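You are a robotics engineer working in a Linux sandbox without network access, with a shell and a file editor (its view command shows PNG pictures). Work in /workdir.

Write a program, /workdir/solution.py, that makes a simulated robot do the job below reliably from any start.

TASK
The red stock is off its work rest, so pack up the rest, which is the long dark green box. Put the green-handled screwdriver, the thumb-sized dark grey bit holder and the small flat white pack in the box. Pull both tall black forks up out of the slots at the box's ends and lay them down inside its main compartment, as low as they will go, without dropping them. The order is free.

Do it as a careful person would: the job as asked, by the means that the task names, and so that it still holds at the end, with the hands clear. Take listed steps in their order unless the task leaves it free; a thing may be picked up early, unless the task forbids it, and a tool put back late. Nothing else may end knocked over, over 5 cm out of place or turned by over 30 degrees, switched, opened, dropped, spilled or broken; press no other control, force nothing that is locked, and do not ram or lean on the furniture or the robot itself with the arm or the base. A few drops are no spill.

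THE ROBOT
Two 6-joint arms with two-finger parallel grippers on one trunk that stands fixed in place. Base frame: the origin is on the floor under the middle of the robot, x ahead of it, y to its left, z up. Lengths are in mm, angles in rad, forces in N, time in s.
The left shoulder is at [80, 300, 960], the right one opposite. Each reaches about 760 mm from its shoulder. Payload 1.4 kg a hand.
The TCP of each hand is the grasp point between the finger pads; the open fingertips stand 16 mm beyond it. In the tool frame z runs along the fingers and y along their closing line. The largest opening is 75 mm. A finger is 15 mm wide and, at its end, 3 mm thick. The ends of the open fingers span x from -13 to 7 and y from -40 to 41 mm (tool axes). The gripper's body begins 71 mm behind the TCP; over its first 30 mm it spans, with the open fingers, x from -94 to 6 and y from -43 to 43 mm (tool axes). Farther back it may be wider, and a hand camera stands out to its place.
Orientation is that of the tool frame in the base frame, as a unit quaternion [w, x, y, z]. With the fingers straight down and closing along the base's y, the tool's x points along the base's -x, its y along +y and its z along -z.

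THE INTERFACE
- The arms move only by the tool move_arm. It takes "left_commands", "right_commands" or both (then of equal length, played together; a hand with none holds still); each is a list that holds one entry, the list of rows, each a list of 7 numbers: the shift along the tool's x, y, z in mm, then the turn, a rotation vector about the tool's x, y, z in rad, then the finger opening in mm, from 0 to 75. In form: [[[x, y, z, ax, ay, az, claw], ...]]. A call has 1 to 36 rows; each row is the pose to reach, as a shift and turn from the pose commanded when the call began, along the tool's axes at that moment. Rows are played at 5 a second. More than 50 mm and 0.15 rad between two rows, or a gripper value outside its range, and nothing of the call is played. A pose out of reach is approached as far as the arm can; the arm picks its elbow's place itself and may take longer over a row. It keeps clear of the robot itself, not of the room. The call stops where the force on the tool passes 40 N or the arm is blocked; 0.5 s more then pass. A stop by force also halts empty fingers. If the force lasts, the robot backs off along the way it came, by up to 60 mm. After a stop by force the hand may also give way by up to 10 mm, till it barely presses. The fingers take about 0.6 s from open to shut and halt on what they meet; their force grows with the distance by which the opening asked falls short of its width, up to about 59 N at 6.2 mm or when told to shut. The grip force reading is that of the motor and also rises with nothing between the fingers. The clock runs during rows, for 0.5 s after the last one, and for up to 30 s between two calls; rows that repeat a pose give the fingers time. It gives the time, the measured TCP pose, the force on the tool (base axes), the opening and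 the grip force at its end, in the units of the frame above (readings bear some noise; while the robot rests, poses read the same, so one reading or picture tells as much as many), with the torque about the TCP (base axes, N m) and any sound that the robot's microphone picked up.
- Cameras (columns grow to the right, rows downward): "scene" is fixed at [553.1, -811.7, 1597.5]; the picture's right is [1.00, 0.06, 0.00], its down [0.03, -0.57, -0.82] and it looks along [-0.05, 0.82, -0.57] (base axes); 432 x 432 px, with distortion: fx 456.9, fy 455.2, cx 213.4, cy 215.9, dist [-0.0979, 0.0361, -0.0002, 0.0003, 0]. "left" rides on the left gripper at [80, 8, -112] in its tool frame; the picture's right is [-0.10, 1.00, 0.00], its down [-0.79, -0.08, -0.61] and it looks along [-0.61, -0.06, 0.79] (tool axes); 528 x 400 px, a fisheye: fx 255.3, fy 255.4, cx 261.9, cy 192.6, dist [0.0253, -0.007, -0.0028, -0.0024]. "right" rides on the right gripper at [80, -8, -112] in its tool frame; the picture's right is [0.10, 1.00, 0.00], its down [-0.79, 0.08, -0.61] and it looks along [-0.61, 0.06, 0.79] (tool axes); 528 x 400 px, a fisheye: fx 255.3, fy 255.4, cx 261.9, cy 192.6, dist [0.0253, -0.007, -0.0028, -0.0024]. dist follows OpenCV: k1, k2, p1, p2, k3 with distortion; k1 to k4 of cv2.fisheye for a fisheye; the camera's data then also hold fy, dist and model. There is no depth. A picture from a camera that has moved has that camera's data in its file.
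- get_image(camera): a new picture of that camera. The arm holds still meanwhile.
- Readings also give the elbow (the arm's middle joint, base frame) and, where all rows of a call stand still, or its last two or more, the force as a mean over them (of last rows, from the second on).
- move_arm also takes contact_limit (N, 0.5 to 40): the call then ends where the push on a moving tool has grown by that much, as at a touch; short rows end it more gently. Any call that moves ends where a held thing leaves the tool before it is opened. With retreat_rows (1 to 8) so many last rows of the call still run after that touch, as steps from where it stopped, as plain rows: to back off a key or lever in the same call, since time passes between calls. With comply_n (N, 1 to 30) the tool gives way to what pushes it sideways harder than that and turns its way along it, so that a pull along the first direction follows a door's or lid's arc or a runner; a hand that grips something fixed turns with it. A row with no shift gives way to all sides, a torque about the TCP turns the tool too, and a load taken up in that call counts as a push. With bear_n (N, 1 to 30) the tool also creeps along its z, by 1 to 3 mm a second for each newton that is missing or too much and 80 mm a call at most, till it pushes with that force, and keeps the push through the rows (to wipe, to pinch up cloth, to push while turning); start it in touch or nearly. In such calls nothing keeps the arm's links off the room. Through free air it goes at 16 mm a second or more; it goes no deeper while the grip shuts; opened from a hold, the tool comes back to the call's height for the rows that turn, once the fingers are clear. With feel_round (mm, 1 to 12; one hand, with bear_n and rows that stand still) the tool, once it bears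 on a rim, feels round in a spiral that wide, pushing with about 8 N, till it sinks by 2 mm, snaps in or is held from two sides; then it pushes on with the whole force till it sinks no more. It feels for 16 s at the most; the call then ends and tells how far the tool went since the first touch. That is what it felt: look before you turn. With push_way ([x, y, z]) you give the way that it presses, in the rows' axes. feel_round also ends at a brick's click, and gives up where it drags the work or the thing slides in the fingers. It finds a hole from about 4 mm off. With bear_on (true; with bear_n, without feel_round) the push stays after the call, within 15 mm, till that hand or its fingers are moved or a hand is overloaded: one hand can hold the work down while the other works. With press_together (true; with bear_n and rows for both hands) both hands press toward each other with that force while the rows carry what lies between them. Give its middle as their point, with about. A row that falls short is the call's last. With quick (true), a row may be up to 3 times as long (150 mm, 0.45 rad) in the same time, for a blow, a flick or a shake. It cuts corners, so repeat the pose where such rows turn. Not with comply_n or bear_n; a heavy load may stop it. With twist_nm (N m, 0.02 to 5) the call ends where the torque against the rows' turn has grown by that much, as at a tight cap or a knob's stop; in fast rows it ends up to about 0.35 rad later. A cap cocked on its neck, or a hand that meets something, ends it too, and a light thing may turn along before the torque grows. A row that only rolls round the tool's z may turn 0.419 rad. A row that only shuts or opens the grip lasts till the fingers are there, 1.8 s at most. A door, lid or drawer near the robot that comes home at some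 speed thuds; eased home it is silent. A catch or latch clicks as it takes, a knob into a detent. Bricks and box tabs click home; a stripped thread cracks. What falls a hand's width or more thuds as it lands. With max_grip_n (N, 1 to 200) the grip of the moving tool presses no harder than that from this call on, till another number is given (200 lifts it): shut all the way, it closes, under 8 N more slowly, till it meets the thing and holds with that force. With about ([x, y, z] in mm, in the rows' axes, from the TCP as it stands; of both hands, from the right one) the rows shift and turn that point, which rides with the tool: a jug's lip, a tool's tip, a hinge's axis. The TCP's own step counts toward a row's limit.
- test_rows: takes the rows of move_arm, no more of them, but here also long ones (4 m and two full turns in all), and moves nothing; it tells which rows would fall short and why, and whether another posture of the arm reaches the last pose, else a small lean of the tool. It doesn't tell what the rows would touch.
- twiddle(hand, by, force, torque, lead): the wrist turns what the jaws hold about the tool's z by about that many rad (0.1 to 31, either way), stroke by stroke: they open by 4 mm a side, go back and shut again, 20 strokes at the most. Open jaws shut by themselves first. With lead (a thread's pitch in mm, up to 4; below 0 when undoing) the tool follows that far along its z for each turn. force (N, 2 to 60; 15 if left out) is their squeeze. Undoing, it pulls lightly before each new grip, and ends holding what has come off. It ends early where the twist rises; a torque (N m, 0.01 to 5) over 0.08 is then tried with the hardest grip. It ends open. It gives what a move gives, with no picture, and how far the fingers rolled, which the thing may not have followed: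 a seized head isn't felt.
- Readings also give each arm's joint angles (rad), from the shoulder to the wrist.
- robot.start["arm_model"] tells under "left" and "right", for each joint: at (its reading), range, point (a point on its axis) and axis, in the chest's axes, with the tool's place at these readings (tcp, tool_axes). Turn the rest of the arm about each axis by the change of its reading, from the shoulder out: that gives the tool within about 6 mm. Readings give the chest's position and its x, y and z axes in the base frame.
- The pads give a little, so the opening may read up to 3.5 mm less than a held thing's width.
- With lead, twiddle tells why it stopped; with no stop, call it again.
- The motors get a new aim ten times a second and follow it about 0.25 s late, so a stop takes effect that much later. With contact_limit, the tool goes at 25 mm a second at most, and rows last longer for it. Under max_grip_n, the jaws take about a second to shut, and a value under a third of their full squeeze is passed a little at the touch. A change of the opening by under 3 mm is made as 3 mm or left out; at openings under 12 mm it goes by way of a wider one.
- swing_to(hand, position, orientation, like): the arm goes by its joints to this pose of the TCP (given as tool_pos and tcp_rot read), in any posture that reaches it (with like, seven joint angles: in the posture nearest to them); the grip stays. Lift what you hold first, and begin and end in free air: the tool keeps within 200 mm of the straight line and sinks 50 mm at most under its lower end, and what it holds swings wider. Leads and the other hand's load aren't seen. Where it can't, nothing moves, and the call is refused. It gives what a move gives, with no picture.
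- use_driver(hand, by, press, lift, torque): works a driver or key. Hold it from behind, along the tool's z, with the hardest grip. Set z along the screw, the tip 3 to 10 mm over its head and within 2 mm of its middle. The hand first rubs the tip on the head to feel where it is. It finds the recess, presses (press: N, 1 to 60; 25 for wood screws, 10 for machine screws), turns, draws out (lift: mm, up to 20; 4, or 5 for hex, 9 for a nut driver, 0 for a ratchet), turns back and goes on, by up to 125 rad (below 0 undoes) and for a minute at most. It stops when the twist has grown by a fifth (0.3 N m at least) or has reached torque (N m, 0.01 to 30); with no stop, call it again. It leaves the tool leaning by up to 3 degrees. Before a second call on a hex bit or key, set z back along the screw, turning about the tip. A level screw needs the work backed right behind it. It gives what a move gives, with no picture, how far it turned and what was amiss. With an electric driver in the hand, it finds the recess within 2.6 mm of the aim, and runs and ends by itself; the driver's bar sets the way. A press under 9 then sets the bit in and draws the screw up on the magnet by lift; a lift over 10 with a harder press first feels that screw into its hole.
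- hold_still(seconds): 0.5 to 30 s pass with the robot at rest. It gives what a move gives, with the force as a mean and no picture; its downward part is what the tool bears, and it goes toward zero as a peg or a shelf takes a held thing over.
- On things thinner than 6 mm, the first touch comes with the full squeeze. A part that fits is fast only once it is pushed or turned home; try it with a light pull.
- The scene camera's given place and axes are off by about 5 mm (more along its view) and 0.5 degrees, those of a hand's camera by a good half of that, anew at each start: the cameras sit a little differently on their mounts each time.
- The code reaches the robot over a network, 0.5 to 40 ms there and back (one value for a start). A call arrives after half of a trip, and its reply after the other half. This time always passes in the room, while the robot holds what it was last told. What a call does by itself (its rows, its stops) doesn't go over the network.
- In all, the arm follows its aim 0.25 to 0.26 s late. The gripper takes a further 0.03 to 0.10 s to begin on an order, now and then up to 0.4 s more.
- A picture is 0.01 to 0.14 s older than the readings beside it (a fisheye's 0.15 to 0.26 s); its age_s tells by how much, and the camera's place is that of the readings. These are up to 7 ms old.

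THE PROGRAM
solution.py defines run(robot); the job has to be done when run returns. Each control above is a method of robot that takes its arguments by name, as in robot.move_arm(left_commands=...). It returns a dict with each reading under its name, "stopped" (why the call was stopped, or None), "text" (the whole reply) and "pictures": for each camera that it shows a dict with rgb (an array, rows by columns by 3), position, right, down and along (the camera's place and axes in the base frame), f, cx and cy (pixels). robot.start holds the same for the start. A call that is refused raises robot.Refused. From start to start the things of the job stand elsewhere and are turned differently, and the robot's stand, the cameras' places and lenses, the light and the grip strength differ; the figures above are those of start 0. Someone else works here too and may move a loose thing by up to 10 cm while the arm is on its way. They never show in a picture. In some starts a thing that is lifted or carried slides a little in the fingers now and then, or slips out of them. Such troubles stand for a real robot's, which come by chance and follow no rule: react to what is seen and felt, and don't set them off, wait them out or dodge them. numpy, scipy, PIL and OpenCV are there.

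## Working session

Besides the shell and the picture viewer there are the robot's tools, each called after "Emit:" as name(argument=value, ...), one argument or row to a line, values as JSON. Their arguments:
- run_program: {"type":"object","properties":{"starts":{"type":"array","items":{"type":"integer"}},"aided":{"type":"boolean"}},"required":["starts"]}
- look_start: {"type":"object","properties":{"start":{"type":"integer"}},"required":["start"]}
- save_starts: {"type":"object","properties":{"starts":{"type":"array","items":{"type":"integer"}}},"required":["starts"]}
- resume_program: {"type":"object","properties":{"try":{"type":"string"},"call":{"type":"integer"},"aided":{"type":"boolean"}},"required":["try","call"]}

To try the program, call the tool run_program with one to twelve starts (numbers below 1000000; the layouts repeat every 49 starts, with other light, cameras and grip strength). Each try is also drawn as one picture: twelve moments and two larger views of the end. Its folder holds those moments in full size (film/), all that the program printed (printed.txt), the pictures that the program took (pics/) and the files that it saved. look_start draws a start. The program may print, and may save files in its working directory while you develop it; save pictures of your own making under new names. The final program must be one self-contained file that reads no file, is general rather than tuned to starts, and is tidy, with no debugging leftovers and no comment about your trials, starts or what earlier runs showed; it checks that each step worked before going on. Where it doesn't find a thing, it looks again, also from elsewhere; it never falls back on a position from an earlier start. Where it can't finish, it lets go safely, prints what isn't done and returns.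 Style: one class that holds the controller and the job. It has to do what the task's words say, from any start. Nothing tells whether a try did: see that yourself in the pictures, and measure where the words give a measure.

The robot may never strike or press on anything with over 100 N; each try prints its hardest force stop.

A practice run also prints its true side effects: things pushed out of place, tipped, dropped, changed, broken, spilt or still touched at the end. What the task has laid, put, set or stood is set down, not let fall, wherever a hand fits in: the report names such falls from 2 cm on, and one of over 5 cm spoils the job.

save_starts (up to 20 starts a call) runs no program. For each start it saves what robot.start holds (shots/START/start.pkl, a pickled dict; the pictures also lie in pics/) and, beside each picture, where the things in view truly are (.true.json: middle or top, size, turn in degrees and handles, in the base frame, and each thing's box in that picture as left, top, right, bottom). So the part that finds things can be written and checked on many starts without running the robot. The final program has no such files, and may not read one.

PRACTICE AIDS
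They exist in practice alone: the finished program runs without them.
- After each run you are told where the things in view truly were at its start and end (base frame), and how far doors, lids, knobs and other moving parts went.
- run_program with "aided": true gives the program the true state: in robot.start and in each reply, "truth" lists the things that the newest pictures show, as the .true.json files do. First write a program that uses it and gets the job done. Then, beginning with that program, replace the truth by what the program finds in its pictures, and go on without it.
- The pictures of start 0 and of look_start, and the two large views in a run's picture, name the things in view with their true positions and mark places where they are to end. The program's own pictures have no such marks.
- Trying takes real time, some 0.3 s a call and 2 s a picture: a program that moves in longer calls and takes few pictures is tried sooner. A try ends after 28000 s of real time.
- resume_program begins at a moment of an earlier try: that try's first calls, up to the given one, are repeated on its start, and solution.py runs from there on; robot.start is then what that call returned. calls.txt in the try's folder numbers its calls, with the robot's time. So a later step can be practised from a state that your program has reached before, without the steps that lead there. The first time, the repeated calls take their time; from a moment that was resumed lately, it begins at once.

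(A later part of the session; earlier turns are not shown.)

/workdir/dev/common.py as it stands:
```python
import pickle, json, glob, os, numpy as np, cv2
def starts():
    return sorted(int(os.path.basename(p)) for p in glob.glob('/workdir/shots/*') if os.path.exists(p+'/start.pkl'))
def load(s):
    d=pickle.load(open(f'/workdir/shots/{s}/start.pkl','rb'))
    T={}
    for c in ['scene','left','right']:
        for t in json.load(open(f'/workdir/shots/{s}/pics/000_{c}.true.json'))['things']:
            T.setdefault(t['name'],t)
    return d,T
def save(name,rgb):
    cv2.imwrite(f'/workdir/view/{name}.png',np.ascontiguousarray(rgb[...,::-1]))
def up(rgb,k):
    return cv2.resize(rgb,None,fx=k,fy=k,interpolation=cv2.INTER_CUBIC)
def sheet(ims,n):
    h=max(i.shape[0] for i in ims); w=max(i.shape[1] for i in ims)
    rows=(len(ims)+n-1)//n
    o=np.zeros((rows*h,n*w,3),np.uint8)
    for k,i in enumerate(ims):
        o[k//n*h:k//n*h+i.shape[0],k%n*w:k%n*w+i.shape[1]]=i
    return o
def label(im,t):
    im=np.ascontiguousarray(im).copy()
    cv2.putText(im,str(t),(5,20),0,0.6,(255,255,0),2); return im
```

```bash
cd /workdir/dev; cat > geo.py <<'E'
import numpy as np, cv2
from scipy.spatial.transform import Rotation as Rot
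def cam_R(p): return np.array([p['right'],p['down'],p['along']],float).T
def project(p,X,R=None,t=None):
    R=cam_R(p) if R is None else R; t=np.array(p['position'],float) if t is None else t
    Xc=(np.asarray(X,float)-t)@R
    k=p['dist']
    if p['model']=='fisheye':
        r=np.hypot(Xc[...,0],Xc[...,1]); th=np.arctan2(r,Xc[...,2]); t2=th*th
        d=th*(1+t2*(k[0]+t2*(k[1]+t2*(k[2]+t2*k[3]))))/np.maximum(r,1e-9)
        x,y=Xc[...,0]*d,Xc[...,1]*d
    else:
        a,b=Xc[...,0]/Xc[...,2],Xc[...,1]/Xc[...,2]; r2=a*a+b*b
        g=1+r2*(k[0]+r2*(k[1]+r2*k[4]))
        x=a*g+2*k[2]*a*b+k[3]*(r2+2*a*a); y=b*g+k[2]*(r2+2*b*b)+2*k[3]*a*b
    return np.stack([p['f']*x+p['cx'],p['fy']*y+p['cy']],-1)
def rays(p,uv,R=None):
    R=cam_R(p) if R is None else R
    uv=np.asarray(uv,float); x=(uv[...,0]-p['cx'])/p['f']; y=(uv[...,1]-p['cy'])/p['fy']; k=p['dist']
    if p['model']=='fisheye':
        d=np.hypot(x,y); th=d.copy()
        for _ in range(8):
            t2=th*th; th=d/(1+t2*(k[0]+t2*(k[1]+t2*(k[2]+t2*k[3]))))
        s=np.sin(th)/np.maximum(d,1e-9); v=np.stack([x*s,y*s,np.cos(th)],-1)
    else:
        a,b=x.copy(),y.copy()
        for _ in range(8):
            r2=a*a+b*b; g=1+r2*(k[0]+r2*(k[1]+r2*k[4]))
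            a,b=(x-2*k[2]*a*b-k[3]*(r2+2*a*a))/g,(y-k[2]*(r2+2*b*b)-2*k[3]*a*b)/g
        v=np.stack([a,b,np.ones_like(a)],-1); v/=np.linalg.norm(v,axis=-1,keepdims=True)
    return v@R.T
def plane_view(p,origin,ex,ey,w,h,R=None,t=None):
    g=np.mgrid[0:h,0:w].astype(float)
    X=np.asarray(origin,float)+g[1][...,None]*np.asarray(ex,float)+g[0][...,None]*np.asarray(ey,float)
    uv=project(p,X,R,t).astype(np.float32)
    return cv2.remap(p['rgb'],uv[...,0],uv[...,1],cv2.INTER_CUBIC)
class Arm:
    def __init__(s,m,chest=(0,0,960)):
        I=[0,1,3,4,5,6]
        s.at=np.array(m['at'])[I]; s.rng=np.array(m['range'])[I]
        s.P=np.array(m['point'])[I]+chest; A=np.array(m['axis'])[I]; s.A=A/np.linalg.norm(A,axis=1,keepdims=True)
        s.tcp=np.array(m['tcp'])+chest; s.R=Rot.from_matrix(np.array(m['tool_axes']).T).as_matrix()
    def fk(s,q,jac=False):
        R=np.eye(3); t=np.zeros(3); P=[];A=[]
        for i in range(6):
            P.append(R@s.P[i]+t); A.append(R@s.A[i])
            Ri=cv2.Rodrigues(s.A[i]*(q[i]-s.at[i]))[0]
            t=t+R@(s.P[i]-Ri@s.P[i]); R=R@Ri
        p=R@s.tcp+t; Rt=R@s.R
        if jac: return p,Rt,np.array(P),np.array(A)
        return p,Rt
E
python3 -c "
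from common import *
from geo import *
for s in starts():
    d,T=load(s)
    b=np.array(T['green range box']['centre']); b[2]=0
    if s>=40 or s in (0,1,3,13,14,18): print(s,b,T['green range box']['yaw'],np.array(T['grey bit holder']['centre'])-b,np.array(T['white patch pack']['centre'])-b,np.array(T['green hex driver']['centre'])-b, d['left_tool_pos'],d['right_tool_pos'],d['pictures']['scene']['position'])
d,T=load(0)
np.set_printoptions(precision=2,suppress=True)
for h in ['left','right']:
    a=Arm(d['arm_model'][h])
    for q in ([0,0,np.pi/2,np.pi/2,np.pi/2,0],[0,0,0,0,np.pi/2,0]):
        print(h,q); print(*a.fk(q,True),sep='\n')
"
```

```text
0 [630. -40.   0.] -90.0 [-184.   72.  926.] [-292. -140.  925.] [-259.  176.  911.] [306.1, 302.4, 1032.9] [242.9, -465.0, 1033.5] [ 553.1 -811.7 1597.5]
1 [680. 160.   0.] -90.0 [-228.    5.  926.] [-218. -222.  925.] [-259.  176.  911.] [265.8, 582.5, 887.0] [307.3, -302.8, 884.5] [1055.3 -831.1 1853.5]
3 [630.  60.   0.] -90.0 [-163.  -57.  926.] [-207.  -10.  925.] [-259.  176.  911.] [306.0, 299.8, 1033.3] [236.9, -463.4, 1035.0] [ 855.4 -907.7 1956.3]
13 [630. -40.   0.] -90.0 [-195.  114.  926.] [-165. -229.  925.] [-259.  176.  911.] [305.5, 302.4, 1032.3] [238.1, -461.8, 1034.1] [ 647.9 -593.1 1814.7]
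14 [680. 110.   0.] -90.0 [-201. -119.  926.] [-187. -253.  925.] [-259.  176.  911.] [296.4, 565.2, 889.0] [308.2, -300.1, 884.8] [ 690.1 -549.2 1768.4]
18 [680. 110.   0.] -90.0 [-270.  -76.  926.] [-192. -288.  925.] [-259.  176.  911.] [295.7, 562.5, 887.4] [302.5, -300.1, 884.7] [ 536.8  860.3 1733.4]
40 [680.  10.   0.] -90.0 [-170.   97.  926.] [-209.   -4.  925.] [-259.  176.  911.] [308.6, 300.5, 884.6] [303.0, -302.3, 884.4] [ 588.1 -732.7 2090.4]
41 [680. 110.   0.] -90.0 [-161. -136.  926.] [-237.  -17.  925.] [-259.  176.  911.] [287.3, 571.3, 891.0] [308.1, -302.1, 884.8] [ 562.  -568.6 1781.6]
42 [630. -40.   0.] -90.0 [-285. -112.  926.] [-166. -212.  925.] [-259.  176.  911.] [305.2, 300.1, 1032.9] [238.0, -461.8, 1034.3] [ 407.1 -719.1 1727. ]
43 [630. -40.   0.] -90.0 [-181.  105.  926.] [-279.  -97.  925.] [-259.  176.  911.] [305.4, 301.4, 1032.8] [237.8, -461.9, 1034.6] [ 331.2 -821.5 1586.2]
44 [630. 110.   0.] -90.0 [-177.   20.  926.] [-165.  -85.  925.] [-259.  176.  911.] [305.9, 302.3, 1033.2] [236.8, -463.0, 1034.6] [ 605.8  779.5 1596.3]
45 [680. 110.   0.] -90.0 [-291.  116.  926.] [-267.  -42.  925.] [-255.  186.  911.] [274.5, 580.8, 887.0] [306.7, -300.0, 884.4] [ 211.2 -666.5 1580.3]
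46 [680. 110.   0.] -90.0 [-230.  -65.  926.] [-190. -124.  925.] [-259.  176.  911.] [289.5, 570.8, 887.4] [305.5, -300.3, 884.5] [ 726.8 -496.9 1813.6]
47 [680. 110.   0.] -90.0 [-273.  -21.  926.] [-188.  -87.  925.] [-259.  176.  911.] [283.5, 574.7, 887.2] [308.5, -300.1, 885.0] [ 779.1 -492.1 1785.2]
48 [680. 110.   0.] -90.0 [-227.   31.  926.] [-251.  -52.  925.] [-259.  176.  911.] [278.4, 578.7, 887.6] [307.4, -302.5, 884.8] [ 734.6 -420.9 1885. ]
49 [630. -40.   0.] -90.0 [-184.   72.  926.] [-292. -140.  925.] [-259.  176.  911.] [306.1, 302.4, 1032.6] [242.8, -465.1, 1033.5] [ 582.4 -824.8 1570. ]
50 [680. 160.   0.] -90.0 [-228.    5.  926.] [-218. -222.  925.] [-259.  176.  911.] [266.8, 580.2, 886.8] [307.7, -302.8, 884.3] [ 354.1  985.6 1588.1]
52 [630.  60.   0.] -90.0 [-163.  -57.  926.] [-207.  -10.  925.] [-259.  176.  911.] [305.8, 300.1, 1033.1] [237.0, -463.3, 1034.7] [ 708.  -646.6 1763. ]
62 [630. -40.   0.] -90.0 [-195.  114.  926.] [-165. -229.  925.] [-259.  176.  911.] [305.8, 301.9, 1032.5] [238.2, -461.7, 1034.3] [ 632.1  612.6 1648.1]
63 [680. 110.   0.] -90.0 [-201. -119.  926.] [-187. -253.  925.] [-259.  176.  911.] [295.0, 563.6, 887.8] [308.4, -299.7, 884.9] [ 377.4 -734.5 2091.6]
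67 [680. 110.   0.] -90.0 [-270.  -76.  926.] [-192. -288.  925.] [-259.  176.  911.] [295.3, 565.0, 887.9] [302.8, -300.1, 884.6] [ 816.7 -484.2 1769. ]
left [0, 0, 1.5707963267948966, 1.5707963267948966, 1.5707963267948966, 0]
[ 280.96  299.98 1043.7 ]
[[-1.  0.  0.]
 [ 0.  1.  0.]
 [-0.  0. -1.]]
[[  60.    300.    919.1 ]
 [  80.    300.02  960.  ]
 [  80.    300.02 1223.96]
 [ 324.99  299.99 1284.04]
 [ 364.48  300.02 1210.09]
 [ 325.04  300.06 1174.74]]
[[ 0.  0. -1.]
 [-0.  1.  0.]
 [-0.  1.  0.]
 [-0.  1. -0.]
 [ 1.  0.  0.]
 [-0. -0.  1.]]
left [0, 0, 0, 0, 1.5707963267948966, 0]
[  63.95  299.98 1709.29]
[[ 1. -0. -0.]
 [ 0.  1.  0.]
 [ 0. -0.  1.]]
[[  60.    300.    919.1 ]
 [  80.    300.02  960.  ]
 [  80.    300.02 1223.96]
 [  19.92  299.98 1468.95]
 [ -19.58  300.02 1542.9 ]
 [  19.87  300.05 1578.25]]
[[ 0.  0. -1.]
 [-0.  1.  0.]
 [-0.  1.  0.]
 [-0.  1.  0.]
 [-1. -0. -0.]
 [ 0. -0. -1.]]
right [0, 0, 1.5707963267948966, 1.5707963267948966, 1.5707963267948966, 0]
[ 281.04 -300.06 1043.7 ]
[[-1. -0. -0.]
 [-0.  1.  0.]
 [ 0.  0. -1.]]
[[  60.   -300.    919.1 ]
 [  80.04 -299.97  960.  ]
 [  79.98 -299.95 1223.98]
 [ 325.06 -299.99 1283.95]
 [ 364.5  -299.96 1209.97]
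 [ 324.98 -299.99 1174.71]]
[[ 0.  0.  1.]
 [-0.  1.  0.]
 [-0.  1.  0.]
 [-0.  1.  0.]
 [-1. -0.  0.]
 [-0.  0. -1.]]
right [0, 0, 0, 0, 1.5707963267948966, 0]
[  64.03 -300.06 1709.3 ]
[[ 1. -0.  0.]
 [ 0.  1.  0.]
 [-0. -0.  1.]]
[[  60.   -300.    919.1 ]
 [  80.04 -299.97  960.  ]
 [  79.98 -299.95 1223.98]
 [  20.   -300.   1469.05]
 [ -19.44 -299.96 1543.03]
 [  20.09 -299.99 1578.29]]
[[ 0.  0.  1.]
 [-0.  1.  0.]
 [-0.  1.  0.]
 [-0.  1.  0.]
 [ 1. -0. -0.]
 [ 0.  0.  1.]]
```

```bash
cd /workdir; cat > dev/kin.py <<'E'
import numpy as np
from scipy.spatial.transform import Rotation as Rot
def rz(a): c,s=np.cos(a),np.sin(a); return np.array([[c,-s,0],[s,c,0],[0,0,1.]])
def ry(a): c,s=np.cos(a),np.sin(a); return np.array([[c,0,s],[0,1.,0],[-s,0,c]])
def rx(a): c,s=np.cos(a),np.sin(a); return np.array([[1.,0,0],[0,c,-s],[0,s,c]])
DOWN=np.diag([-1.,1,-1])
RANGE=np.array([[-2.58309, 3.01942], [-1.53589, 2.05949], [0.03491, 3.05433], [-1.53589, 1.53589], [0.03491, 3.10669], [-2.05949, 2.05949]])
SIDE={'left':1,'right':-1}
def fk(hand,q,full=False):
    s=SIDE[hand]
    R1=rz(-s*q[0]); sh=np.array([60,300.*s,960])+R1@[20,0,0]
    R2=R1@ry(q[1]); el=sh+R2@[0,0,264]
    R3=R2@ry(q[2]-np.pi/2); w4=el+R3@[245,0,60]
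    R4=R3@ry(q[3]-np.pi/2); w5=w4+R4@[0,0,-74]
    R5=R4@rx(s*(q[4]-np.pi/2))
    R=R5@rz(s*q[5])@DOWN
    p=w5+R@[44,0,166.3]
    if full: return p,R,(sh,el,w4,w5),(R2,R3,R4,R5)
    return p,R
L1=264.;L2=np.hypot(245,60);BEND=np.arctan2(60,245)
def ik(hand,p,R):
    s=SIDE[hand]
    w5=np.asarray(p,float)-R@[44,0,166.3]
    d=w5-[60,300*s,960]; yaw=np.arctan2(d[1],d[0]); r=np.hypot(d[0],d[1])-20
    M=rz(-yaw)@R@DOWN
    z=M[:,2]; a5=np.arcsin(np.clip(-z[1],-1,1)); pit=np.arctan2(z[0],z[2])
    M6=rx(-a5)@ry(-pit)@M; a6=np.arctan2(M6[1,0],M6[0,0])
    r4=r+74*np.sin(pit); z4=d[2]+74*np.cos(pit); D=np.hypot(r4,z4)
    c=(D*D-L1*L1-L2*L2)/(2*L1*L2)
    if abs(c)>1: return None
    e=np.arccos(c); q2=np.arctan2(r4,z4)-np.arctan2(L2*np.sin(e),L1+L2*np.cos(e)); q3=e+BEND
    q4=pit-q2-q3+np.pi
    return np.array([-s*yaw,q2,q3,q4,np.pi/2+s*a5,s*a6])
def margin(q): return -1 if q is None else min((q-RANGE[:,0]).min(),(RANGE[:,1]-q).min(),q[2]-BEND)
def quat_R(q): return Rot.from_quat([q[1],q[2],q[3],q[0]]).as_matrix()
def R_quat(R): q=Rot.from_matrix(R).as_quat(); return [float(q[3]),float(q[0]),float(q[1]),float(q[2])]
E
cd dev; python3 -c "
from common import *
from geo import *
from kin import *
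np.set_printoptions(precision=3,suppress=True)
d,T=load(1)
rng=np.random.default_rng(0)
for h in SIDE:
    a=Arm(d['arm_model'][h])
    for i in range(3):
        q=rng.uniform([-1,0,.5,-1,.3,-2],[1,1,2,1,2.8,2])
        p,R=a.fk(q); p2,R2=fk(h,q)
        print(p-p2,abs(R-R2).max(),ik(h,p2,R2)-q)
"
cat > /workdir/dev/explore1.py <<'E'
import pickle, time
def run(robot):
    log=[('start',{},robot.start)]
    def call(name,**k):
        r=getattr(robot,name)(**k); log.append((name,k,r)); print('>>',name,{a:b for a,b in k.items() if 'commands' not in a}); print(r['text'],list(r.get('pictures',{})), [k for k in r if k not in robot.start])
        return r
    print(dir(robot))
    cmd={h:(np.array(robot.start[h+'_tool_pos']),quat_R(robot.start[h+'_tcp_rot'])) for h in SIDE}
    def go(h,p,R,g=75,**k):
        p0,R0=cmd[h]
        dp=R0.T@(np.array(p)-p0); dr=Rot.from_matrix(R0.T@R).as_rotvec()
        n=int(max(1,np.ceil(np.linalg.norm(dp)/25),np.ceil(np.linalg.norm(dr)/0.1)))
        rows=[[*map(float,dp*t),*map(float,dr*t),g] for t in np.arange(1,n+1)/n]
        r=call('move_arm',**{h+'_commands':[rows+rows[-1:]]},**k)
        cmd[h]=(np.array(p,float),R); print('cmd',p,'err',np.array(r[h+'_tool_pos'])-p,np.degrees(Rot.from_matrix(quat_R(r[h+'_tcp_rot'])@R.T).as_rotvec()))
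        return r
    def look(h,campos,at,roll=0):
        pass
    call('get_image',camera='left')
    call('hold_still',seconds=0.5)
    print(call('test_rows',left_commands=[[[-400,0,0,0,0,0,75]]]))
    go('left',[306,300,1150],DOWN)
    go('left',[400,150,1130],rz(-0.4)@DOWN)
    go('left',[420,50,1100],rz(-0.6)@DOWN,g=30)
    go('left',[420,50,1100],rz(-0.6)@DOWN,g=0)
    go('left',[400,150,1130],rz(0.4)@DOWN)
    go('left',[400,150,1130],rz(1.2)@DOWN)
    go('left',[400,150,1130],rz(0)@DOWN)
    go('left',[306,300,1150],DOWN)
    go('right',[300,-400,1150],DOWN)
    go('right',[400,-200,1130],rz(0.2)@DOWN)
    go('right',[470,-120,1100],rz(0.3)@ry(-0.2)@DOWN)
    go('right',[600,-130,1100],rz(0.3)@ry(-0.6)@DOWN)
    go('right',[600,-130,1100],rz(0.3)@ry(-0.6)@rz(0.8)@DOWN)
    go('right',[600,-130,1100],rz(0.3)@ry(-0.6)@rz(1.57)@DOWN)
    go('right',[600,-130,1100],rz(0.3)@ry(-0.6)@rz(0)@DOWN)
    go('right',[600,-130,1100],rz(0.3)@ry(-0.6)@rz(-1.57)@DOWN)
    pickle.dump(log,open('log.pkl','wb'))
E
cat kin.py explore1.py > ../solution.py
```

```text
[ 0.009  0.092 -0.073] 0.00011440527242251308 [ 0.     0.    -0.     6.283  0.    -0.   ]
[-0.079  0.055 -0.015] 7.393433133739968e-05 [-0.  0. -0. -0.  0.  0.]
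[0.014 0.002 0.071] 8.530956472696527e-05 [-0.  0.  0.  0. -0.  0.]
[-0.065  0.056 -0.022] 6.0234164231752485e-05 [-0.  0. -0. -0.  0.  0.]
[-0.022  0.033  0.017] 0.00010549790167879713 [ 0. -0.  0.  0.  0.  0.]
[-0.06  -0.036  0.03 ] 4.375879561946405e-05 [ 0. -0.  0. -0.  0.  0.]
```

Emit:
run_program(
  starts=[0],
  aided=true,
)

```text
start 0: the program ran to its end; ended at 36 s after 19 calls; force stops 0; side effects: range box was pushed out of place; picture: runs/005_start0/film.png
truly, at the start (base frame, mm): green hex driver middle [371.0, 136.0, 911.0], turned -90.0 degrees; green range box middle [630.0, -40.0, 957.0], turned -90.0 degrees; grey bit holder middle [446.0, 32.0, 926.0], turned -136.0 degrees; white patch pack middle [338.0, -180.0, 925.0], turned -19.0 degrees; narrow rest fork middle [628.0, -300.0, 1065.0], turned -90.0 degrees; wide rest fork middle [628.0, 213.0, 1059.0], turned -90.0 degrees; yellow rag middle [440.0, 415.0, 946.0], its own corners [[429.0, 346.0, 933.0], [426.0, 465.0, 902.0], [459.0, 464.0, 901.0], [488.0, 388.0, 972.0]], 42% lying open; bore solvent bottle middle [450.0, 400.0, 940.0], turned -90.0 degrees; top tool unit drawer middle [562.0, 365.0, 779.0], slid to 0.0 (shut 0.0, open 475.0); gun oil spray can middle [634.0, 76.0, 942.0], turned -3.0 degrees; job card middle [622.0, 530.0, 900.0], its own corners [[581.0, 591.0, 900.0], [587.0, 465.0, 900.0], [663.0, 469.0, 900.0], [657.0, 595.0, 900.0]], 100% lying open; steel parts tray middle [650.0, -520.0, 909.0], turned -94.0 degrees
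truly, at the end (base frame, mm): green hex driver middle [371.0, 136.0, 911.0], turned -90.0 degrees; green range box middle [688.0, -31.0, 957.0], turned -79.0 degrees; grey bit holder middle [446.0, 32.0, 926.0], turned -136.0 degrees; white patch pack middle [338.0, -180.0, 925.0], turned -19.0 degrees; narrow rest fork middle [737.0, -286.0, 1065.0], turned -79.0 degrees; wide rest fork middle [637.0, 217.0, 1059.0], turned -79.0 degrees; white degreaser can middle [707.0, -30.0, 938.0], turned -52.0 degrees; yellow rag middle [440.0, 415.0, 946.0], its own corners [[429.0, 346.0, 933.0], [426.0, 465.0, 902.0], [459.0, 464.0, 901.0], [488.0, 388.0, 972.0]], 42% lying open; bore solvent bottle middle [450.0, 400.0, 940.0], turned -90.0 degrees; oil spray button middle [684.0, 5.0, 943.0], slid to -0.0 (shut 0.0, open 3.0); degreaser cap middle [748.0, 2.0, 938.0], turned -52.0 degrees; gun oil spray can middle [673.0, 84.0, 943.0], turned 8.0 degrees; steel parts tray middle [650.0, -520.0, 909.0], turned -94.0 degrees; flat black jag case middle [737.0, 113.0, 923.0], turned -79.0 degrees; top tool unit drawer middle [562.0, 365.0, 779.0], slid to 0.0 (shut 0.0, open 475.0); narrow yellow duster middle [958.0, -233.0, 925.0], its own corners [[946.0, -157.0, 909.0], [928.0, -296.0, 901.0], [973.0, -309.0, 935.0], [994.0, -182.0, 911.0]], 73% lying open
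truly, parts that move: top tool unit drawer slides from 0 (shut) to 475 (open) mm: 0 at the start, 0 to 0 on the way, 0 at the end; oil spray button slides from 0 (shut) to 3 (open) mm: -0 at the start, -0 to -0 on the way, -0 at the end
_elbow: [47.0, 297.1, 1222.1]
right_tool_pos: [545.5, -195.9, 987.4]
right_tcp_rot: [-0.228, 0.766, -0.572, 0.186]
right_wrist_force: [4.5, 0.5, 2.1]
right_moment: [-0.02, 0.07, -0.07]
right_grip_width: 74.9
right_grip_force: 0.0
right_joint angles: [0.312, 0.346, 0.0, 1.557, 0.642, 1.609, -1.559]
right_elbow: [164.1, -266.0, 1208.0]
right joints allow a turn about the tool's z of: [3.665, -0.349]
chest position: [-0.0, -0.2, 960.1]
chest axes: [[1.0, 0.0, 0.0], [0.0, 1.0, 0.0], [0.0, 0.0, 1.0]] [] ["right joints allow a turn about the tool's z of"]
cmd [600, -130, 1100] err [ -54.5  -65.9 -112.6] [-1.40178596 -0.22349936 -1.07816274]
>> move_arm {}
time: 31.8
left_tool_pos: [249.6, 340.0, 1034.8]
left_tcp_rot: [0.01, -0.095, 0.995, 0.005]
left_wrist_force: [2.5, 0.3, 2.0]
left_moment: [0.06, 0.0, 0.03]
left_grip_width: 74.9
left_grip_force: 0.0
left_joint angles: [-0.199, -0.127, 0.0, 1.723, 1.525, 1.578, -0.009]
left_elbow: [47.0, 297.1, 1222.1]
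right_tool_pos: [545.1, -188.2, 996.6]
right_tcp_rot: [0.305, -0.151, 0.94, 0.032]
right_wrist_force: [-2.1, 0.6, -0.9]
right_moment: [-0.05, 0.03, 0.0]
right_grip_width: 74.9
right_grip_force: 0.1
right_joint angles: [0.227, 0.48, 0.0, 1.239, 0.799, 1.55, -0.082]
right_elbow: [198.1, -268.0, 1193.9]
right joints allow a turn about the tool's z of: [2.094, -1.92]
chest position: [-0.0, -0.2, 960.1]
chest axes: [[1.0, 0.0, 0.0], [0.0, 1.0, 0.0], [0.0, 0.0, 1.0]] [] ["right joints allow a turn about the tool's z of"]
cmd [600, -130, 1100] err [ -54.9  -58.2 -103.4] [-1.35933655 -1.78002102  0.49485942]
>> move_arm {}
time: 35.7
left_tool_pos: [249.5, 340.0, 1034.8]
left_tcp_rot: [0.01, -0.095, 0.995, 0.005]
left_wrist_force: [1.6, -0.4, 1.4]
left_moment: [0.05, 0.01, 0.02]
left_grip_width: 74.9
left_grip_force: 0.2
left_joint angles: [-0.199, -0.127, 0.0, 1.723, 1.525, 1.578, -0.009]
left_elbow: [47.0, 297.1, 1222.1]
right_tool_pos: [544.1, -186.8, 988.4]
right_tcp_rot: [0.179, 0.558, 0.775, 0.236]
right_wrist_force: [7.4, 2.0, 2.0]
right_moment: [-0.02, 0.09, 0.03]
right_grip_width: 74.9
right_grip_force: 0.1
right_joint angles: [0.106, 0.377, 0.0, 1.506, 0.665, 1.463, 1.388]
right_elbow: [177.1, -287.0, 1205.2]
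right joints allow a turn about the tool's z of: [0.524, -3.491]
chest position: [-0.0, -0.2, 960.1]
chest axes: [[1.0, 0.0, 0.0], [0.0, 1.0, 0.0], [0.0, 0.0, 1.0]] [] ["right joints allow a turn about the tool's z of"]
cmd [600, -130, 1100] err [ -55.9  -56.8 -111.6] [-0.71980504 -0.3127897   1.01626033]
```

```bash
cd /workdir/runs/005_start0; ls . pics film; cat calls.txt | cut -c1-200; grep -v -E "^(chest|.*elbow|.*moment|.*grip_force)" printed.txt | head -120 | cut -c1-400
```

```text
.:
calls.txt
film
film.png
log.pkl
pics
printed.txt
solution.py

film:
00_0s.png
01_6s.png
02_6s.png
03_11s.png
04_11s.png
05_16s.png
06_16s.png
07_23s.png
08_23s.png
09_32s.png
10_32s.png
11_36s.png

pics:
000_left.json
000_left.png
000_right.json
000_right.png
000_scene.json
000_scene.png
001_left.json
001_left.png
1 0.0 s get_image
2 1.1 s hold_still
3 1.1 s test_rows
4 1.8 s move_arm
5 3.5 s move_arm
6 5.0 s move_arm
7 6.1 s move_arm
8 9.0 s move_arm
9 11.3 s move_arm
10 14.4 s move_arm
11 16.5 s move_arm
12 17.2 s move_arm
13 19.7 s move_arm
14 21.4 s move_arm
15 23.3 s move_arm
16 25.6 s move_arm
17 27.9 s move_arm
18 31.8 s move_arm
19 35.7 s move_arm
['Refused', '__class__', '__delattr__', '__dict__', '__dir__', '__doc__', '__eq__', '__firstlineno__', '__format__', '__ge__', '__getattr__', '__getattribute__', '__getstate__', '__gt__', '__hash__', '__init__', '__init_subclass__', '__le__', '__lt__', '__module__', '__ne__', '__new__', '__reduce__', '__reduce_ex__', '__repr__', '__setattr__', '__sizeof__', '__static_attributes__', '__str__', '__s
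>> get_image {'camera': 'left'}
taken ['left'] ['taken']
>> hold_still {'seconds': 0.5}
time: 1.1
left_tool_pos: [306.1, 302.6, 1032.9]
left_tcp_rot: [0.001, 0.0, 1.0, 0.003]
left_wrist_force: [-0.2, 0.4, -0.6]
left_mean force: [0.05, 0.19, -0.09]
left_grip_width: 74.9
left_joint angles: [-0.005, 0.086, 0.0, 1.525, 1.529, 1.578, -0.005]
right_tool_pos: [243.0, -464.9, 1033.5]
right_tcp_rot: [0.013, -0.002, 1.0, -0.007]
right_wrist_force: [0.2, 0.0, -0.1]
right_mean force: [-0.03, -0.18, -0.4]
right_grip_width: 74.9
right_joint angles: [-0.63, 0.024, 0.0, 1.583, 1.504, 1.566, -0.634]
>> test_rows {}
left hand would fall short: row 1 (row 1: joint 4 at its end (1 is at the shoulder); short by 380.0 mm and 0.0 rad; no clear posture reaches the last pose from here) [] ['left hand would fall short']
{'stopped': None, 'text': 'left hand would fall short: row 1 (row 1: joint 4 at its end (1 is at the shoulder); short by 380.0 mm and 0.0 rad; no clear posture reaches the last pose from here)', 'left hand would fall short': 'row 1 (row 1: joint 4 at its end (1 is at the shoulder); short by 380.0 mm and 0.0 rad; no clear posture reaches the last pose from here)', 'truth': [{'name': 'green hex driv
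>> move_arm {}
time: 1.8
left_tool_pos: [305.8, 302.7, 1033.0]
left_tcp_rot: [0.0, 0.0, 1.0, 0.003]
left_wrist_force: [-1.3, 0.6, -1.7]
left_grip_width: 74.9
left_joint angles: [-0.005, 0.086, 0.0, 1.525, 1.531, 1.578, -0.005]
left hand out of reach, approached as far as the arm can: row 1 (row 1: joint 4 at its end (1 is at the shoulder); short by 23.0 mm and 0.0 rad)
right_tool_pos: [243.0, -464.9, 1033.5]
right_tcp_rot: [0.013, -0.002, 1.0, -0.007]
right_wrist_force: [0.4, -0.6, -0.5]
right_grip_width: 74.9
right_joint angles: [-0.63, 0.024, 0.0, 1.583, 1.504, 1.566, -0.634]
left joints allow a turn about the tool's z of: [2.094, -2.094]
cmd [306, 300, 1150] err [  -0.2    2.7 -117. ] [0.34377365 0.         0.        ]
>> move_arm {}
time: 3.5
left_tool_pos: [363.6, 212.3, 1019.1]
left_tcp_rot: [0.005, 0.124, 0.992, 0.002]
left_wrist_force: [-4.8, 2.7, -2.5]
left_grip_width: 74.9
left_joint angles: [0.279, 0.354, 0.0, 1.25, 1.531, 1.576, 0.033]
left hand out of reach, approached as far as the arm can: row 6 (row 6: joint 4 at its end (1 is at the shoulder); short by 21.0 mm and 0.052 rad)
right_tool_pos: [243.0, -464.9, 1033.5]
right_tcp_rot: [0.013, -0.002, 1.0, -0.007]
right_wrist_force: [-0.8, -0.3, -0.8]
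right_grip_width: 74.9
right_joint angles: [-0.63, 0.024, 0.0, 1.583, 1.504, 1.566, -0.634]
left joints allow a turn about the tool's z of: [2.094, -2.094]
cmd [400, 150, 1130] err [ -36.4   62.3 -110.9] [ 0.11092129 -0.60781212  8.6681952 ]
>> move_arm {}
time: 5.0
left_tool_pos: [391.5, 132.2, 992.6]
left_tcp_rot: [0.008, 0.202, 0.979, 0.0]
left_wrist_force: [-5.0, 2.6, -3.4]
left_grip_width: 30.8
left_joint angles: [0.464, 0.581, 0.0, 1.018, 1.527, 1.576, 0.058]
left hand out of reach, approached as far as the arm can: row 5 (row 5: joint 4 at its end (1 is at the shoulder); short by 21.0 mm and 0.035 rad)
right_tool_pos: [243.0, -464.9, 1033.5]
right_tcp_rot: [0.013, -0.002, 1.0, -0.007]
right_wrist_force: [0.2, 0.8, 0.6]
right_grip_width: 74.9
right_joint angles: [-0.63, 0.024, 0.0, 1.583, 1.504, 1.566, -0.634]
left joints allow a turn about the tool's z of: [2.094, -2.094]
cmd [420, 50, 1100] err [ -28.5   82.2 -107.4] [-0.27143078 -0.87746191 11.06042803]
>> move_arm {}
time: 6.1
left_tool_pos: [391.9, 132.0, 992.6]
left_tcp_rot: [0.009, 0.202, 0.979, 0.0]
left_wrist_force: [-2.2, 1.7, -1.5]
left_mean force: [-1.64, 0.81, -0.64]
left_grip_width: 0.0
left_joint angles: [0.464, 0.581, 0.0, 1.018, 1.525, 1.576, 0.056]
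right_tool_pos: [243.1, -464.9, 1033.5]
right_tcp_rot: [0.013, -0.002, 1.0, -0.007]
right_wrist_force: [-0.4, 0.1, -0.7]
right_mean force: [-0.18, -0.01, 0.0]
right_grip_width: 74.9
right_joint angles: [-0.63, 0.024, 0.0, 1.583, 1.504, 1.566, -0.634]
left joints allow a turn about the tool's z of: [2.094, -2.094]
cmd [420, 50, 1100] err [ -28.1   82.  -107.4] [-0.30535789 -0.98713904 11.06036524]
>> move_arm {}
time: 9.0
left_tool_pos: [354.1, 225.1, 1018.3]
left_tcp_rot: [0.007, -0.285, 0.959, 0.003]
left_wrist_force: [4.6, -1.1, 2.2]
left_grip_width: 74.9
left_joint angles: [0.157, 0.244, 0.0, 1.395, 1.494, 1.581, 0.735]
right_tool_pos: [243.1, -464.9, 1033.5]
right_tcp_rot: [0.013, -0.002, 1.0, -0.007]
right_wrist_force: [0.2, -0.1, -0.3]
right_grip_width: 74.9
right_joint angles: [-0.63, 0.024, 0.0, 1.583, 1.504, 1.566, -0.634]
left joints allow a turn about the tool's z of: [2.967, -1.222]
cmd [400, 150, 1130] err [ -45.9   75.1 -111.7] [ 0.4967022  -0.71846056 10.1837648 ]
>> move_arm {}
time: 11.3
left_tool_pos: [353.9, 225.7, 1019.9]
left_tcp_rot: [0.006, -0.637, 0.77, -0.001]
left_wrist_force: [3.0, -1.1, 2.1]
left_grip_width: 74.9
left_joint angles: [0.106, 0.122, 0.0, 1.536, 1.473, 1.58, 1.491]
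right_tool_pos: [243.0, -464.9, 1033.5]
right_tcp_rot: [0.013, -0.002, 1.0, -0.007]
right_wrist_force: [0.2, 0.2, 0.1]
right_grip_width: 74.9
right_joint angles: [-0.63, 0.024, 0.0, 1.583, 1.504, 1.566, -0.634]
left joints allow a turn about the tool's z of: [3.665, -0.524]
cmd [400, 150, 1130] err [ -46.1   75.7 -110.1] [ 0.29424234 -0.63345234 10.4449886 ]
>> move_arm {}
time: 14.4
left_tool_pos: [352.4, 227.3, 1021.9]
left_tcp_rot: [0.009, -0.101, 0.995, 0.0]
left_wrist_force: [-1.8, 1.3, -1.2]
left_grip_width: 74.9
left_joint angles: [0.19, 0.269, 0.0, 1.349, 1.506, 1.576, 0.393]
right_tool_pos: [243.0, -464.9, 1033.5]
right_tcp_rot: [0.013, -0.002, 1.0, -0.007]
right_wrist_force: [0.3, -0.7, 0.4]
right_grip_width: 74.9
```

```bash
cd /workdir; sed -i 's/    q4=pit-q2-q3+np.pi/    q4=(pit-q2-q3+2*np.pi)%(2*np.pi)-np.pi/' dev/kin.py
cat > dev/basic.py <<'E'
import pickle, time
class Bot:
    def __init__(s,robot):
        s.r=robot; s.last=robot.start; s.log=[('start',{},robot.start,None)]
        s.cmd={h:s.pose(h) for h in SIDE}; s.grip={h:75. for h in SIDE}
    def pose(s,h): return np.array(s.last[h+'_tool_pos'],float),quat_R(s.last[h+'_tcp_rot'])
    def q(s,h): return np.array(s.last[h+'_joint angles'])[[0,1,3,4,5,6]]
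    def call(s,name,**k):
        r=getattr(s.r,name)(**k)
        if 'time' in r: s.last=r
        s.log.append((name,k,r,dict(last={a:b for a,b in s.last.items() if a not in('pictures','truth')},cmd=dict(s.cmd)))); return r
    def rows(s,h,poses,g=None,hold=1,**k):
        if g is not None: s.grip[h]=g
        poses=list(poses)+[poses[-1]]*hold
        for i in range(0,len(poses),36):
            p0,R0=s.cmd[h]; part=poses[i:i+36]
            for p,R in part: assert margin(ik(h,p,R))>-0.01,(p,R,ik(h,p,R))
            rows=[[*map(float,R0.T@(p-p0)),*map(float,Rot.from_matrix(R0.T@R).as_rotvec()),float(s.grip[h])] for p,R in part]
            s.cmd[h]=part[-1]
            r=s.call('move_arm',**{h+'_commands':[rows]},**k)
            odd=[l for l in r['text'].split('\n') if not l.startswith(('time','left_','right_','chest','left joints','right joints'))]
            p,R=s.pose(h)
            print(len(s.log)-1,h,'t',r['time'],'cmd',np.round(part[-1][0]),'err',np.round(p-part[-1][0],1),np.round(np.degrees(Rot.from_matrix(R@part[-1][1].T).as_rotvec()),1),'F',r[h+'_wrist_force'],'M',r[h+'_moment'],'w',r[h+'_grip_width'],r[h+'_grip_force'],r['stopped'] or '',odd or '')
            if r['stopped'] or any('reach' in l for l in odd):
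                s.cmd[h]=s.pose(h); return r
        return r
    def line(s,h,p,R=None,step=25,turn=0.1,**k):
        p0,R0=s.cmd[h]; R=R0 if R is None else R; p=np.array(p,float)
        dr=Rot.from_matrix(R0.T@R).as_rotvec()
        n=int(max(1,np.ceil(np.linalg.norm(p-p0)/step),np.ceil(np.linalg.norm(dr)/turn)))
        return s.rows(h,[(p0+(p-p0)*t,R0@Rot.from_rotvec(dr*t).as_matrix()) for t in np.arange(1,n+1)/n],**k)
    def joint(s,h,p,R,step=30,turn=0.12,**k):
        q0=ik(h,*s.cmd[h]); q1=ik(h,p,R); assert margin(q1)>0,(p,q1)
        n=1
        while True:
            P=[fk(h,q0+(q1-q0)*t) for t in np.arange(n+1)/n]
            if all(np.linalg.norm(a[0]-b[0])<step and Rot.from_matrix(a[1].T@b[1]).magnitude()<turn for a,b in zip(P,P[1:])): break
            n+=1
        return s.rows(h,P[1:],**k)
    def pic(s,c): return s.call('get_image',camera=c)['pictures'][c]
    def dump(s): pickle.dump(s.log,open('log.pkl','wb'))
def aim(h,p,pitch,roll,side=0):
    yaw=np.arctan2(p[1]-300*SIDE[h],p[0]-60)
    return np.array(p,float),rz(yaw)@ry(-np.radians(pitch))@rx(np.radians(side))@rz(np.radians(roll))@DOWN
E
cat > dev/explore2.py <<'E'
PL=[('right',[330,-330,1100],30,0,0),('right',[430,-150,1080],20,0,0),('right',[520,-130,1120],30,0,0),('right',[560,-150,1130],35,-90,0),('right',[600,-150,1100],35,-90,-20),('right',[600,-180,1080],35,-100,0),
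('right',[600,-120,1100],35,90,0),('right',[600,-80,1100],35,90,20),('right',[600,-40,1120],40,100,0),('right',[450,-150,1150],40,0,0),('right',[450,-300,1150],50,0,0),('right',[450,-400,1130],50,90,30),('right',[330,-330,1100],30,0,0),
('left',[330,300,1100],30,0,0),('left',[430,150,1060],15,0,0),('left',[520,80,1120],30,0,0),('left',[570,80,1130],35,90,0),('left',[590,80,1100],35,100,20),('left',[600,50,1100],35,-90,0),('left',[600,0,1100],40,-90,-20),
('left',[450,100,1150],40,0,0),('left',[450,213,1150],50,0,0),('left',[450,330,1130],50,-90,-30),('left',[330,300,1100],30,0,0),
('left',[380,120,1100],40,-90,-50),('right',[380,-120,1100],40,90,50),('right',[380,-120,1100],40,0,50),('right',[380,-120,1100],40,-90,50),('right',[380,-60,1100],30,0,0),('right',[380,-60,1100],30,-90,0),('right',[380,-60,1100],30,90,0)]
def run(robot):
    b=Bot(robot)
    try:
        for i,(h,p,pi,ro,si) in enumerate(PL):
            b.joint(h,*aim(h,p,pi,ro,si),hold=2)
            b.pic(h)
            if i>=25: b.pic('left'); b.pic('scene')
            elif i%3==0: b.pic('scene')
    finally: b.dump()
E
cat dev/kin.py dev/basic.py dev/explore2.py > solution.py; python3 -c "
from solution import *
for h,p,a,b,c in PL:
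    q=ik(h,*aim(h,p,a,b,c)); print(h,p,None if q is None else np.round(q,2),round(margin(q),2))
"
```

```text
right [330, -330, 1100] [-0.11 -0.21  1.57  1.27  1.57  0.  ] 0.27
right [430, -150, 1080] [0.39 0.47 0.82 1.5  1.57 0.  ] 0.03
right [520, -130, 1120] None -1
right [560, -150, 1130] None -1
right [600, -150, 1100] None -1
right [600, -180, 1080] [0.12 0.66 0.73 1.14 1.52 1.67] 0.39
right [600, -120, 1100] None -1
right [600, -80, 1100] None -1
right [600, -40, 1120] None -1
right [450, -150, 1150] [ 0.37  0.28  0.9   1.26  1.57 -0.  ] 0.27
right [450, -300, 1150] [ 0.   -0.04  1.38  0.93  1.57 -0.  ] 0.61
right [450, -400, 1130] [-0.41 -0.14  1.68  0.8   0.93 -1.7 ] 0.36
right [330, -330, 1100] [-0.11 -0.21  1.57  1.27  1.57  0.  ] 0.27
left [330, 300, 1100] [-0.   -0.22  1.57  1.27  1.57  0.  ] 0.27
left [430, 150, 1060] [ 0.39  0.54  0.78  1.55  1.57 -0.  ] -0.02
left [520, 80, 1120] None -1
left [570, 80, 1130] None -1
left [590, 80, 1100] None -1
left [600, 50, 1100] None -1
left [600, 0, 1100] None -1
left [450, 100, 1150] [ 0.47  0.39  0.74  1.31  1.57 -0.  ] 0.22
left [450, 213, 1150] [ 0.22 -0.    1.35  0.93  1.57 -0.  ] 0.61
left [450, 330, 1130] [-0.25 -0.18  1.72  0.81  0.92 -1.71] 0.35
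left [330, 300, 1100] [-0.   -0.22  1.57  1.27  1.57  0.  ] 0.27
left [380, 120, 1100] [ 0.17  0.03  1.56  1.29  0.53 -2.1 ] -0.04
right [380, -120, 1100] [ 0.17  0.03  1.56  1.29  0.53 -2.1 ] -0.04
right [380, -120, 1100] [ 0.15  0.3   1.23  1.39  0.53 -0.57] 0.15
right [380, -120, 1100] [0.06 0.3  1.44 1.33 0.52 0.83] 0.21
right [380, -60, 1100] [ 0.64  0.29  1.04  1.29  1.57 -0.  ] 0.25
right [380, -60, 1100] [0.51 0.1  1.37 1.16 1.5  1.45] 0.38
right [380, -60, 1100] [ 0.78  0.1   1.37  1.16  1.64 -1.45] 0.38
```

```bash
cd /workdir; cat > dev/explore2.py <<'E'
PL=[('right',[330,-330,1100],30,0,0),('right',[430,-150,1080],25,0,0),('right',[500,-150,1090],30,0,0),('right',[560,-150,1090],35,-90,0),('right',[600,-150,1080],35,-90,-20),('right',[600,-180,1080],35,-100,0),
('right',[600,-120,1080],35,90,0),('right',[580,-80,1080],35,90,20),('right',[580,-40,1080],40,100,0),('right',[450,-150,1150],40,0,0),('right',[450,-300,1150],50,0,0),('right',[450,-400,1130],50,90,30),('right',[330,-330,1100],30,0,0),
('left',[330,300,1100],30,0,0),('left',[430,150,1060],20,0,0),('left',[500,80,1090],30,0,0),('left',[570,80,1080],35,90,0),('left',[590,80,1080],35,100,20),('left',[580,50,1080],35,-90,0),('left',[580,0,1080],40,-90,-20),
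('left',[450,100,1150],40,0,0),('left',[450,213,1150],50,0,0),('left',[450,330,1130],50,-90,-30),('left',[330,300,1100],30,0,0),
('left',[380,120,1100],40,-70,-50),('right',[380,-120,1100],40,70,50),('right',[380,-120,1100],40,0,50),('right',[380,-120,1100],40,-90,50),('right',[380,-70,1100],30,0,0),('right',[380,-70,1100],30,-90,0),('right',[380,-70,1100],30,90,0)]
def feas(h,p,a,b,c):
    while margin(ik(h,*aim(h,p,a,b,c)))<0.15 and a<80: a+=2
    return a
def run(robot):
    b=Bot(robot)
    try:
        for i,(h,p,pi,ro,si) in enumerate(PL):
            b.joint(h,*aim(h,p,feas(h,p,pi,ro,si),ro,si),hold=2)
            b.pic(h)
            if i>=25: b.pic('left'); b.pic('scene')
            elif i%3==0: b.pic('scene')
    finally: b.dump()
E
cat dev/kin.py dev/basic.py dev/explore2.py > solution.py; python3 -c "
from solution import *
for h,p,a,b,c in PL:
    a=feas(h,p,a,b,c);P,R=aim(h,p,a,b,c);q=ik(h,P,R); print(h,p,a,None if q is None else np.round(q,2),round(margin(q),2),np.round(P+R@[80,0,-112]),np.round(P+R@[-94,0,-71]))
"
```

```text
right [330, -330, 1100] 30 [-0.11 -0.21  1.57  1.27  1.57  0.  ] 0.27 [ 205. -316. 1157.] [ 376. -335. 1208.]
right [430, -150, 1080] 25 [ 0.39  0.35  1.02  1.34  1.57 -0.  ] 0.2 [ 319. -195. 1148.] [ 481. -129. 1184.]
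right [500, -150, 1090] 32 [ 0.33  0.56  0.69  1.33  1.57 -0.  ] 0.2 [ 380. -191. 1143.] [ 540. -136. 1200.]
right [560, -150, 1090] 35 [0.19 0.54 0.87 1.13 1.51 1.49] 0.41 [ 475.  -92. 1182.] [ 548. -252. 1148.]
right [600, -150, 1080] 35 [0.3  0.8  0.44 1.3  1.94 1.6 ] 0.2 [ 527.  -53. 1144.] [ 563. -227. 1161.]
right [600, -180, 1080] 35 [0.12 0.66 0.73 1.14 1.52 1.67] 0.39 [ 531. -115. 1180.] [ 567. -282. 1129.]
right [600, -120, 1080] 37 [ 0.42  0.8   0.48  1.22  1.63 -1.5 ] 0.24 [ 561. -217. 1169.] [ 530.  -44. 1137.]
right [580, -80, 1080] 37 [ 0.37  0.73  0.59  1.19  1.2  -1.6 ] 0.35 [ 581. -203. 1142.] [ 500.  -44. 1159.]
right [580, -40, 1080] 40 [ 0.56  0.7   0.71  1.03  1.63 -1.67] 0.38 [ 560. -138. 1175.] [ 487.   17. 1124.]
right [450, -150, 1150] 40 [ 0.37  0.28  0.9   1.26  1.57 -0.  ] 0.27 [ 326. -198. 1184.] [ 475. -141. 1265.]
right [450, -300, 1150] 50 [ 0.   -0.04  1.38  0.93  1.57 -0.  ] 0.61 [ 313. -300. 1161.] [ 456. -300. 1268.]
right [450, -400, 1130] 50 [-0.41 -0.14  1.68  0.8   0.93 -1.7 ] 0.36 [ 377. -511. 1167.] [ 381. -335. 1200.]
right [330, -330, 1100] 30 [-0.11 -0.21  1.57  1.27  1.57  0.  ] 0.27 [ 205. -316. 1157.] [ 376. -335. 1208.]
left [330, 300, 1100] 30 [-0.   -0.22  1.57  1.27  1.57  0.  ] 0.27 [ 205.  300. 1157.] [ 376.  300. 1208.]
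left [430, 150, 1060] 22 [0.39 0.37 1.06 1.33 1.57 0.  ] 0.21 [ 322.  194. 1134.] [ 486.  127. 1161.]
left [500, 80, 1090] 36 [0.46 0.62 0.62 1.27 1.57 0.  ] 0.27 [ 383.  138. 1134.] [ 531.   65. 1203.]
left [570, 80, 1080] 35 [0.31 0.75 0.55 1.24 1.52 1.49] 0.3 [ 479.   32. 1172.] [ 570.  182. 1138.]
left [590, 80, 1080] 37 [0.43 0.74 0.6  1.17 1.94 1.78] 0.28 [ 514.  -10. 1151.] [ 547.  166. 1149.]
left [580, 50, 1080] 39 [ 0.54  0.78  0.54  1.14  1.63 -1.5 ] 0.3 [ 551.  153. 1167.] [ 499.  -15. 1135.]
left [580, 0, 1080] 44 [ 0.49  0.76  0.62  1.    1.2  -1.6 ] 0.38 [ 590.  125. 1136.] [ 489.  -21. 1151.]
left [450, 100, 1150] 40 [ 0.47  0.39  0.74  1.31  1.57 -0.  ] 0.22 [ 331.  161. 1184.] [ 473.   88. 1265.]
left [450, 213, 1150] 50 [ 0.22 -0.    1.35  0.93  1.57 -0.  ] 0.61 [ 316.  243. 1161.] [ 456.  212. 1268.]
left [450, 330, 1130] 50 [-0.25 -0.18  1.72  0.81  0.92 -1.71] 0.35 [ 397.  452. 1167.] [ 371.  278. 1200.]
left [330, 300, 1100] 30 [-0.   -0.22  1.57  1.27  1.57  0.  ] 0.27 [ 205.  300. 1157.] [ 376.  300. 1208.]
left [380, 120, 1100] 40 [ 0.18  0.09  1.47  1.31  0.54 -1.74] 0.22 [ 419.  252. 1093.] [ 337.  142. 1207.]
right [380, -120, 1100] 40 [ 0.18  0.09  1.47  1.31  0.54 -1.74] 0.22 [ 419. -252. 1093.] [ 337. -142. 1207.]
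right [380, -120, 1100] 42 [ 0.14  0.27  1.28  1.34  0.52 -0.58] 0.19 [ 328. -248. 1100.] [ 441. -148. 1197.]
right [380, -120, 1100] 40 [0.06 0.3  1.44 1.33 0.52 0.83] 0.21 [ 322. -192. 1202.] [ 451. -212. 1080.]
right [380, -70, 1100] 30 [ 0.62  0.26  1.08  1.28  1.57 -0.  ] 0.26 [ 278. -143. 1157.] [ 417.  -43. 1208.]
right [380, -70, 1100] 30 [0.48 0.08 1.39 1.16 1.5  1.45] 0.38 [ 288.  -38. 1197.] [ 406. -167. 1161.]
right [380, -70, 1100] 30 [ 0.76  0.08  1.39  1.16  1.64 -1.45] 0.38 [ 381. -168. 1197.] [ 296.  -14. 1161.]
```

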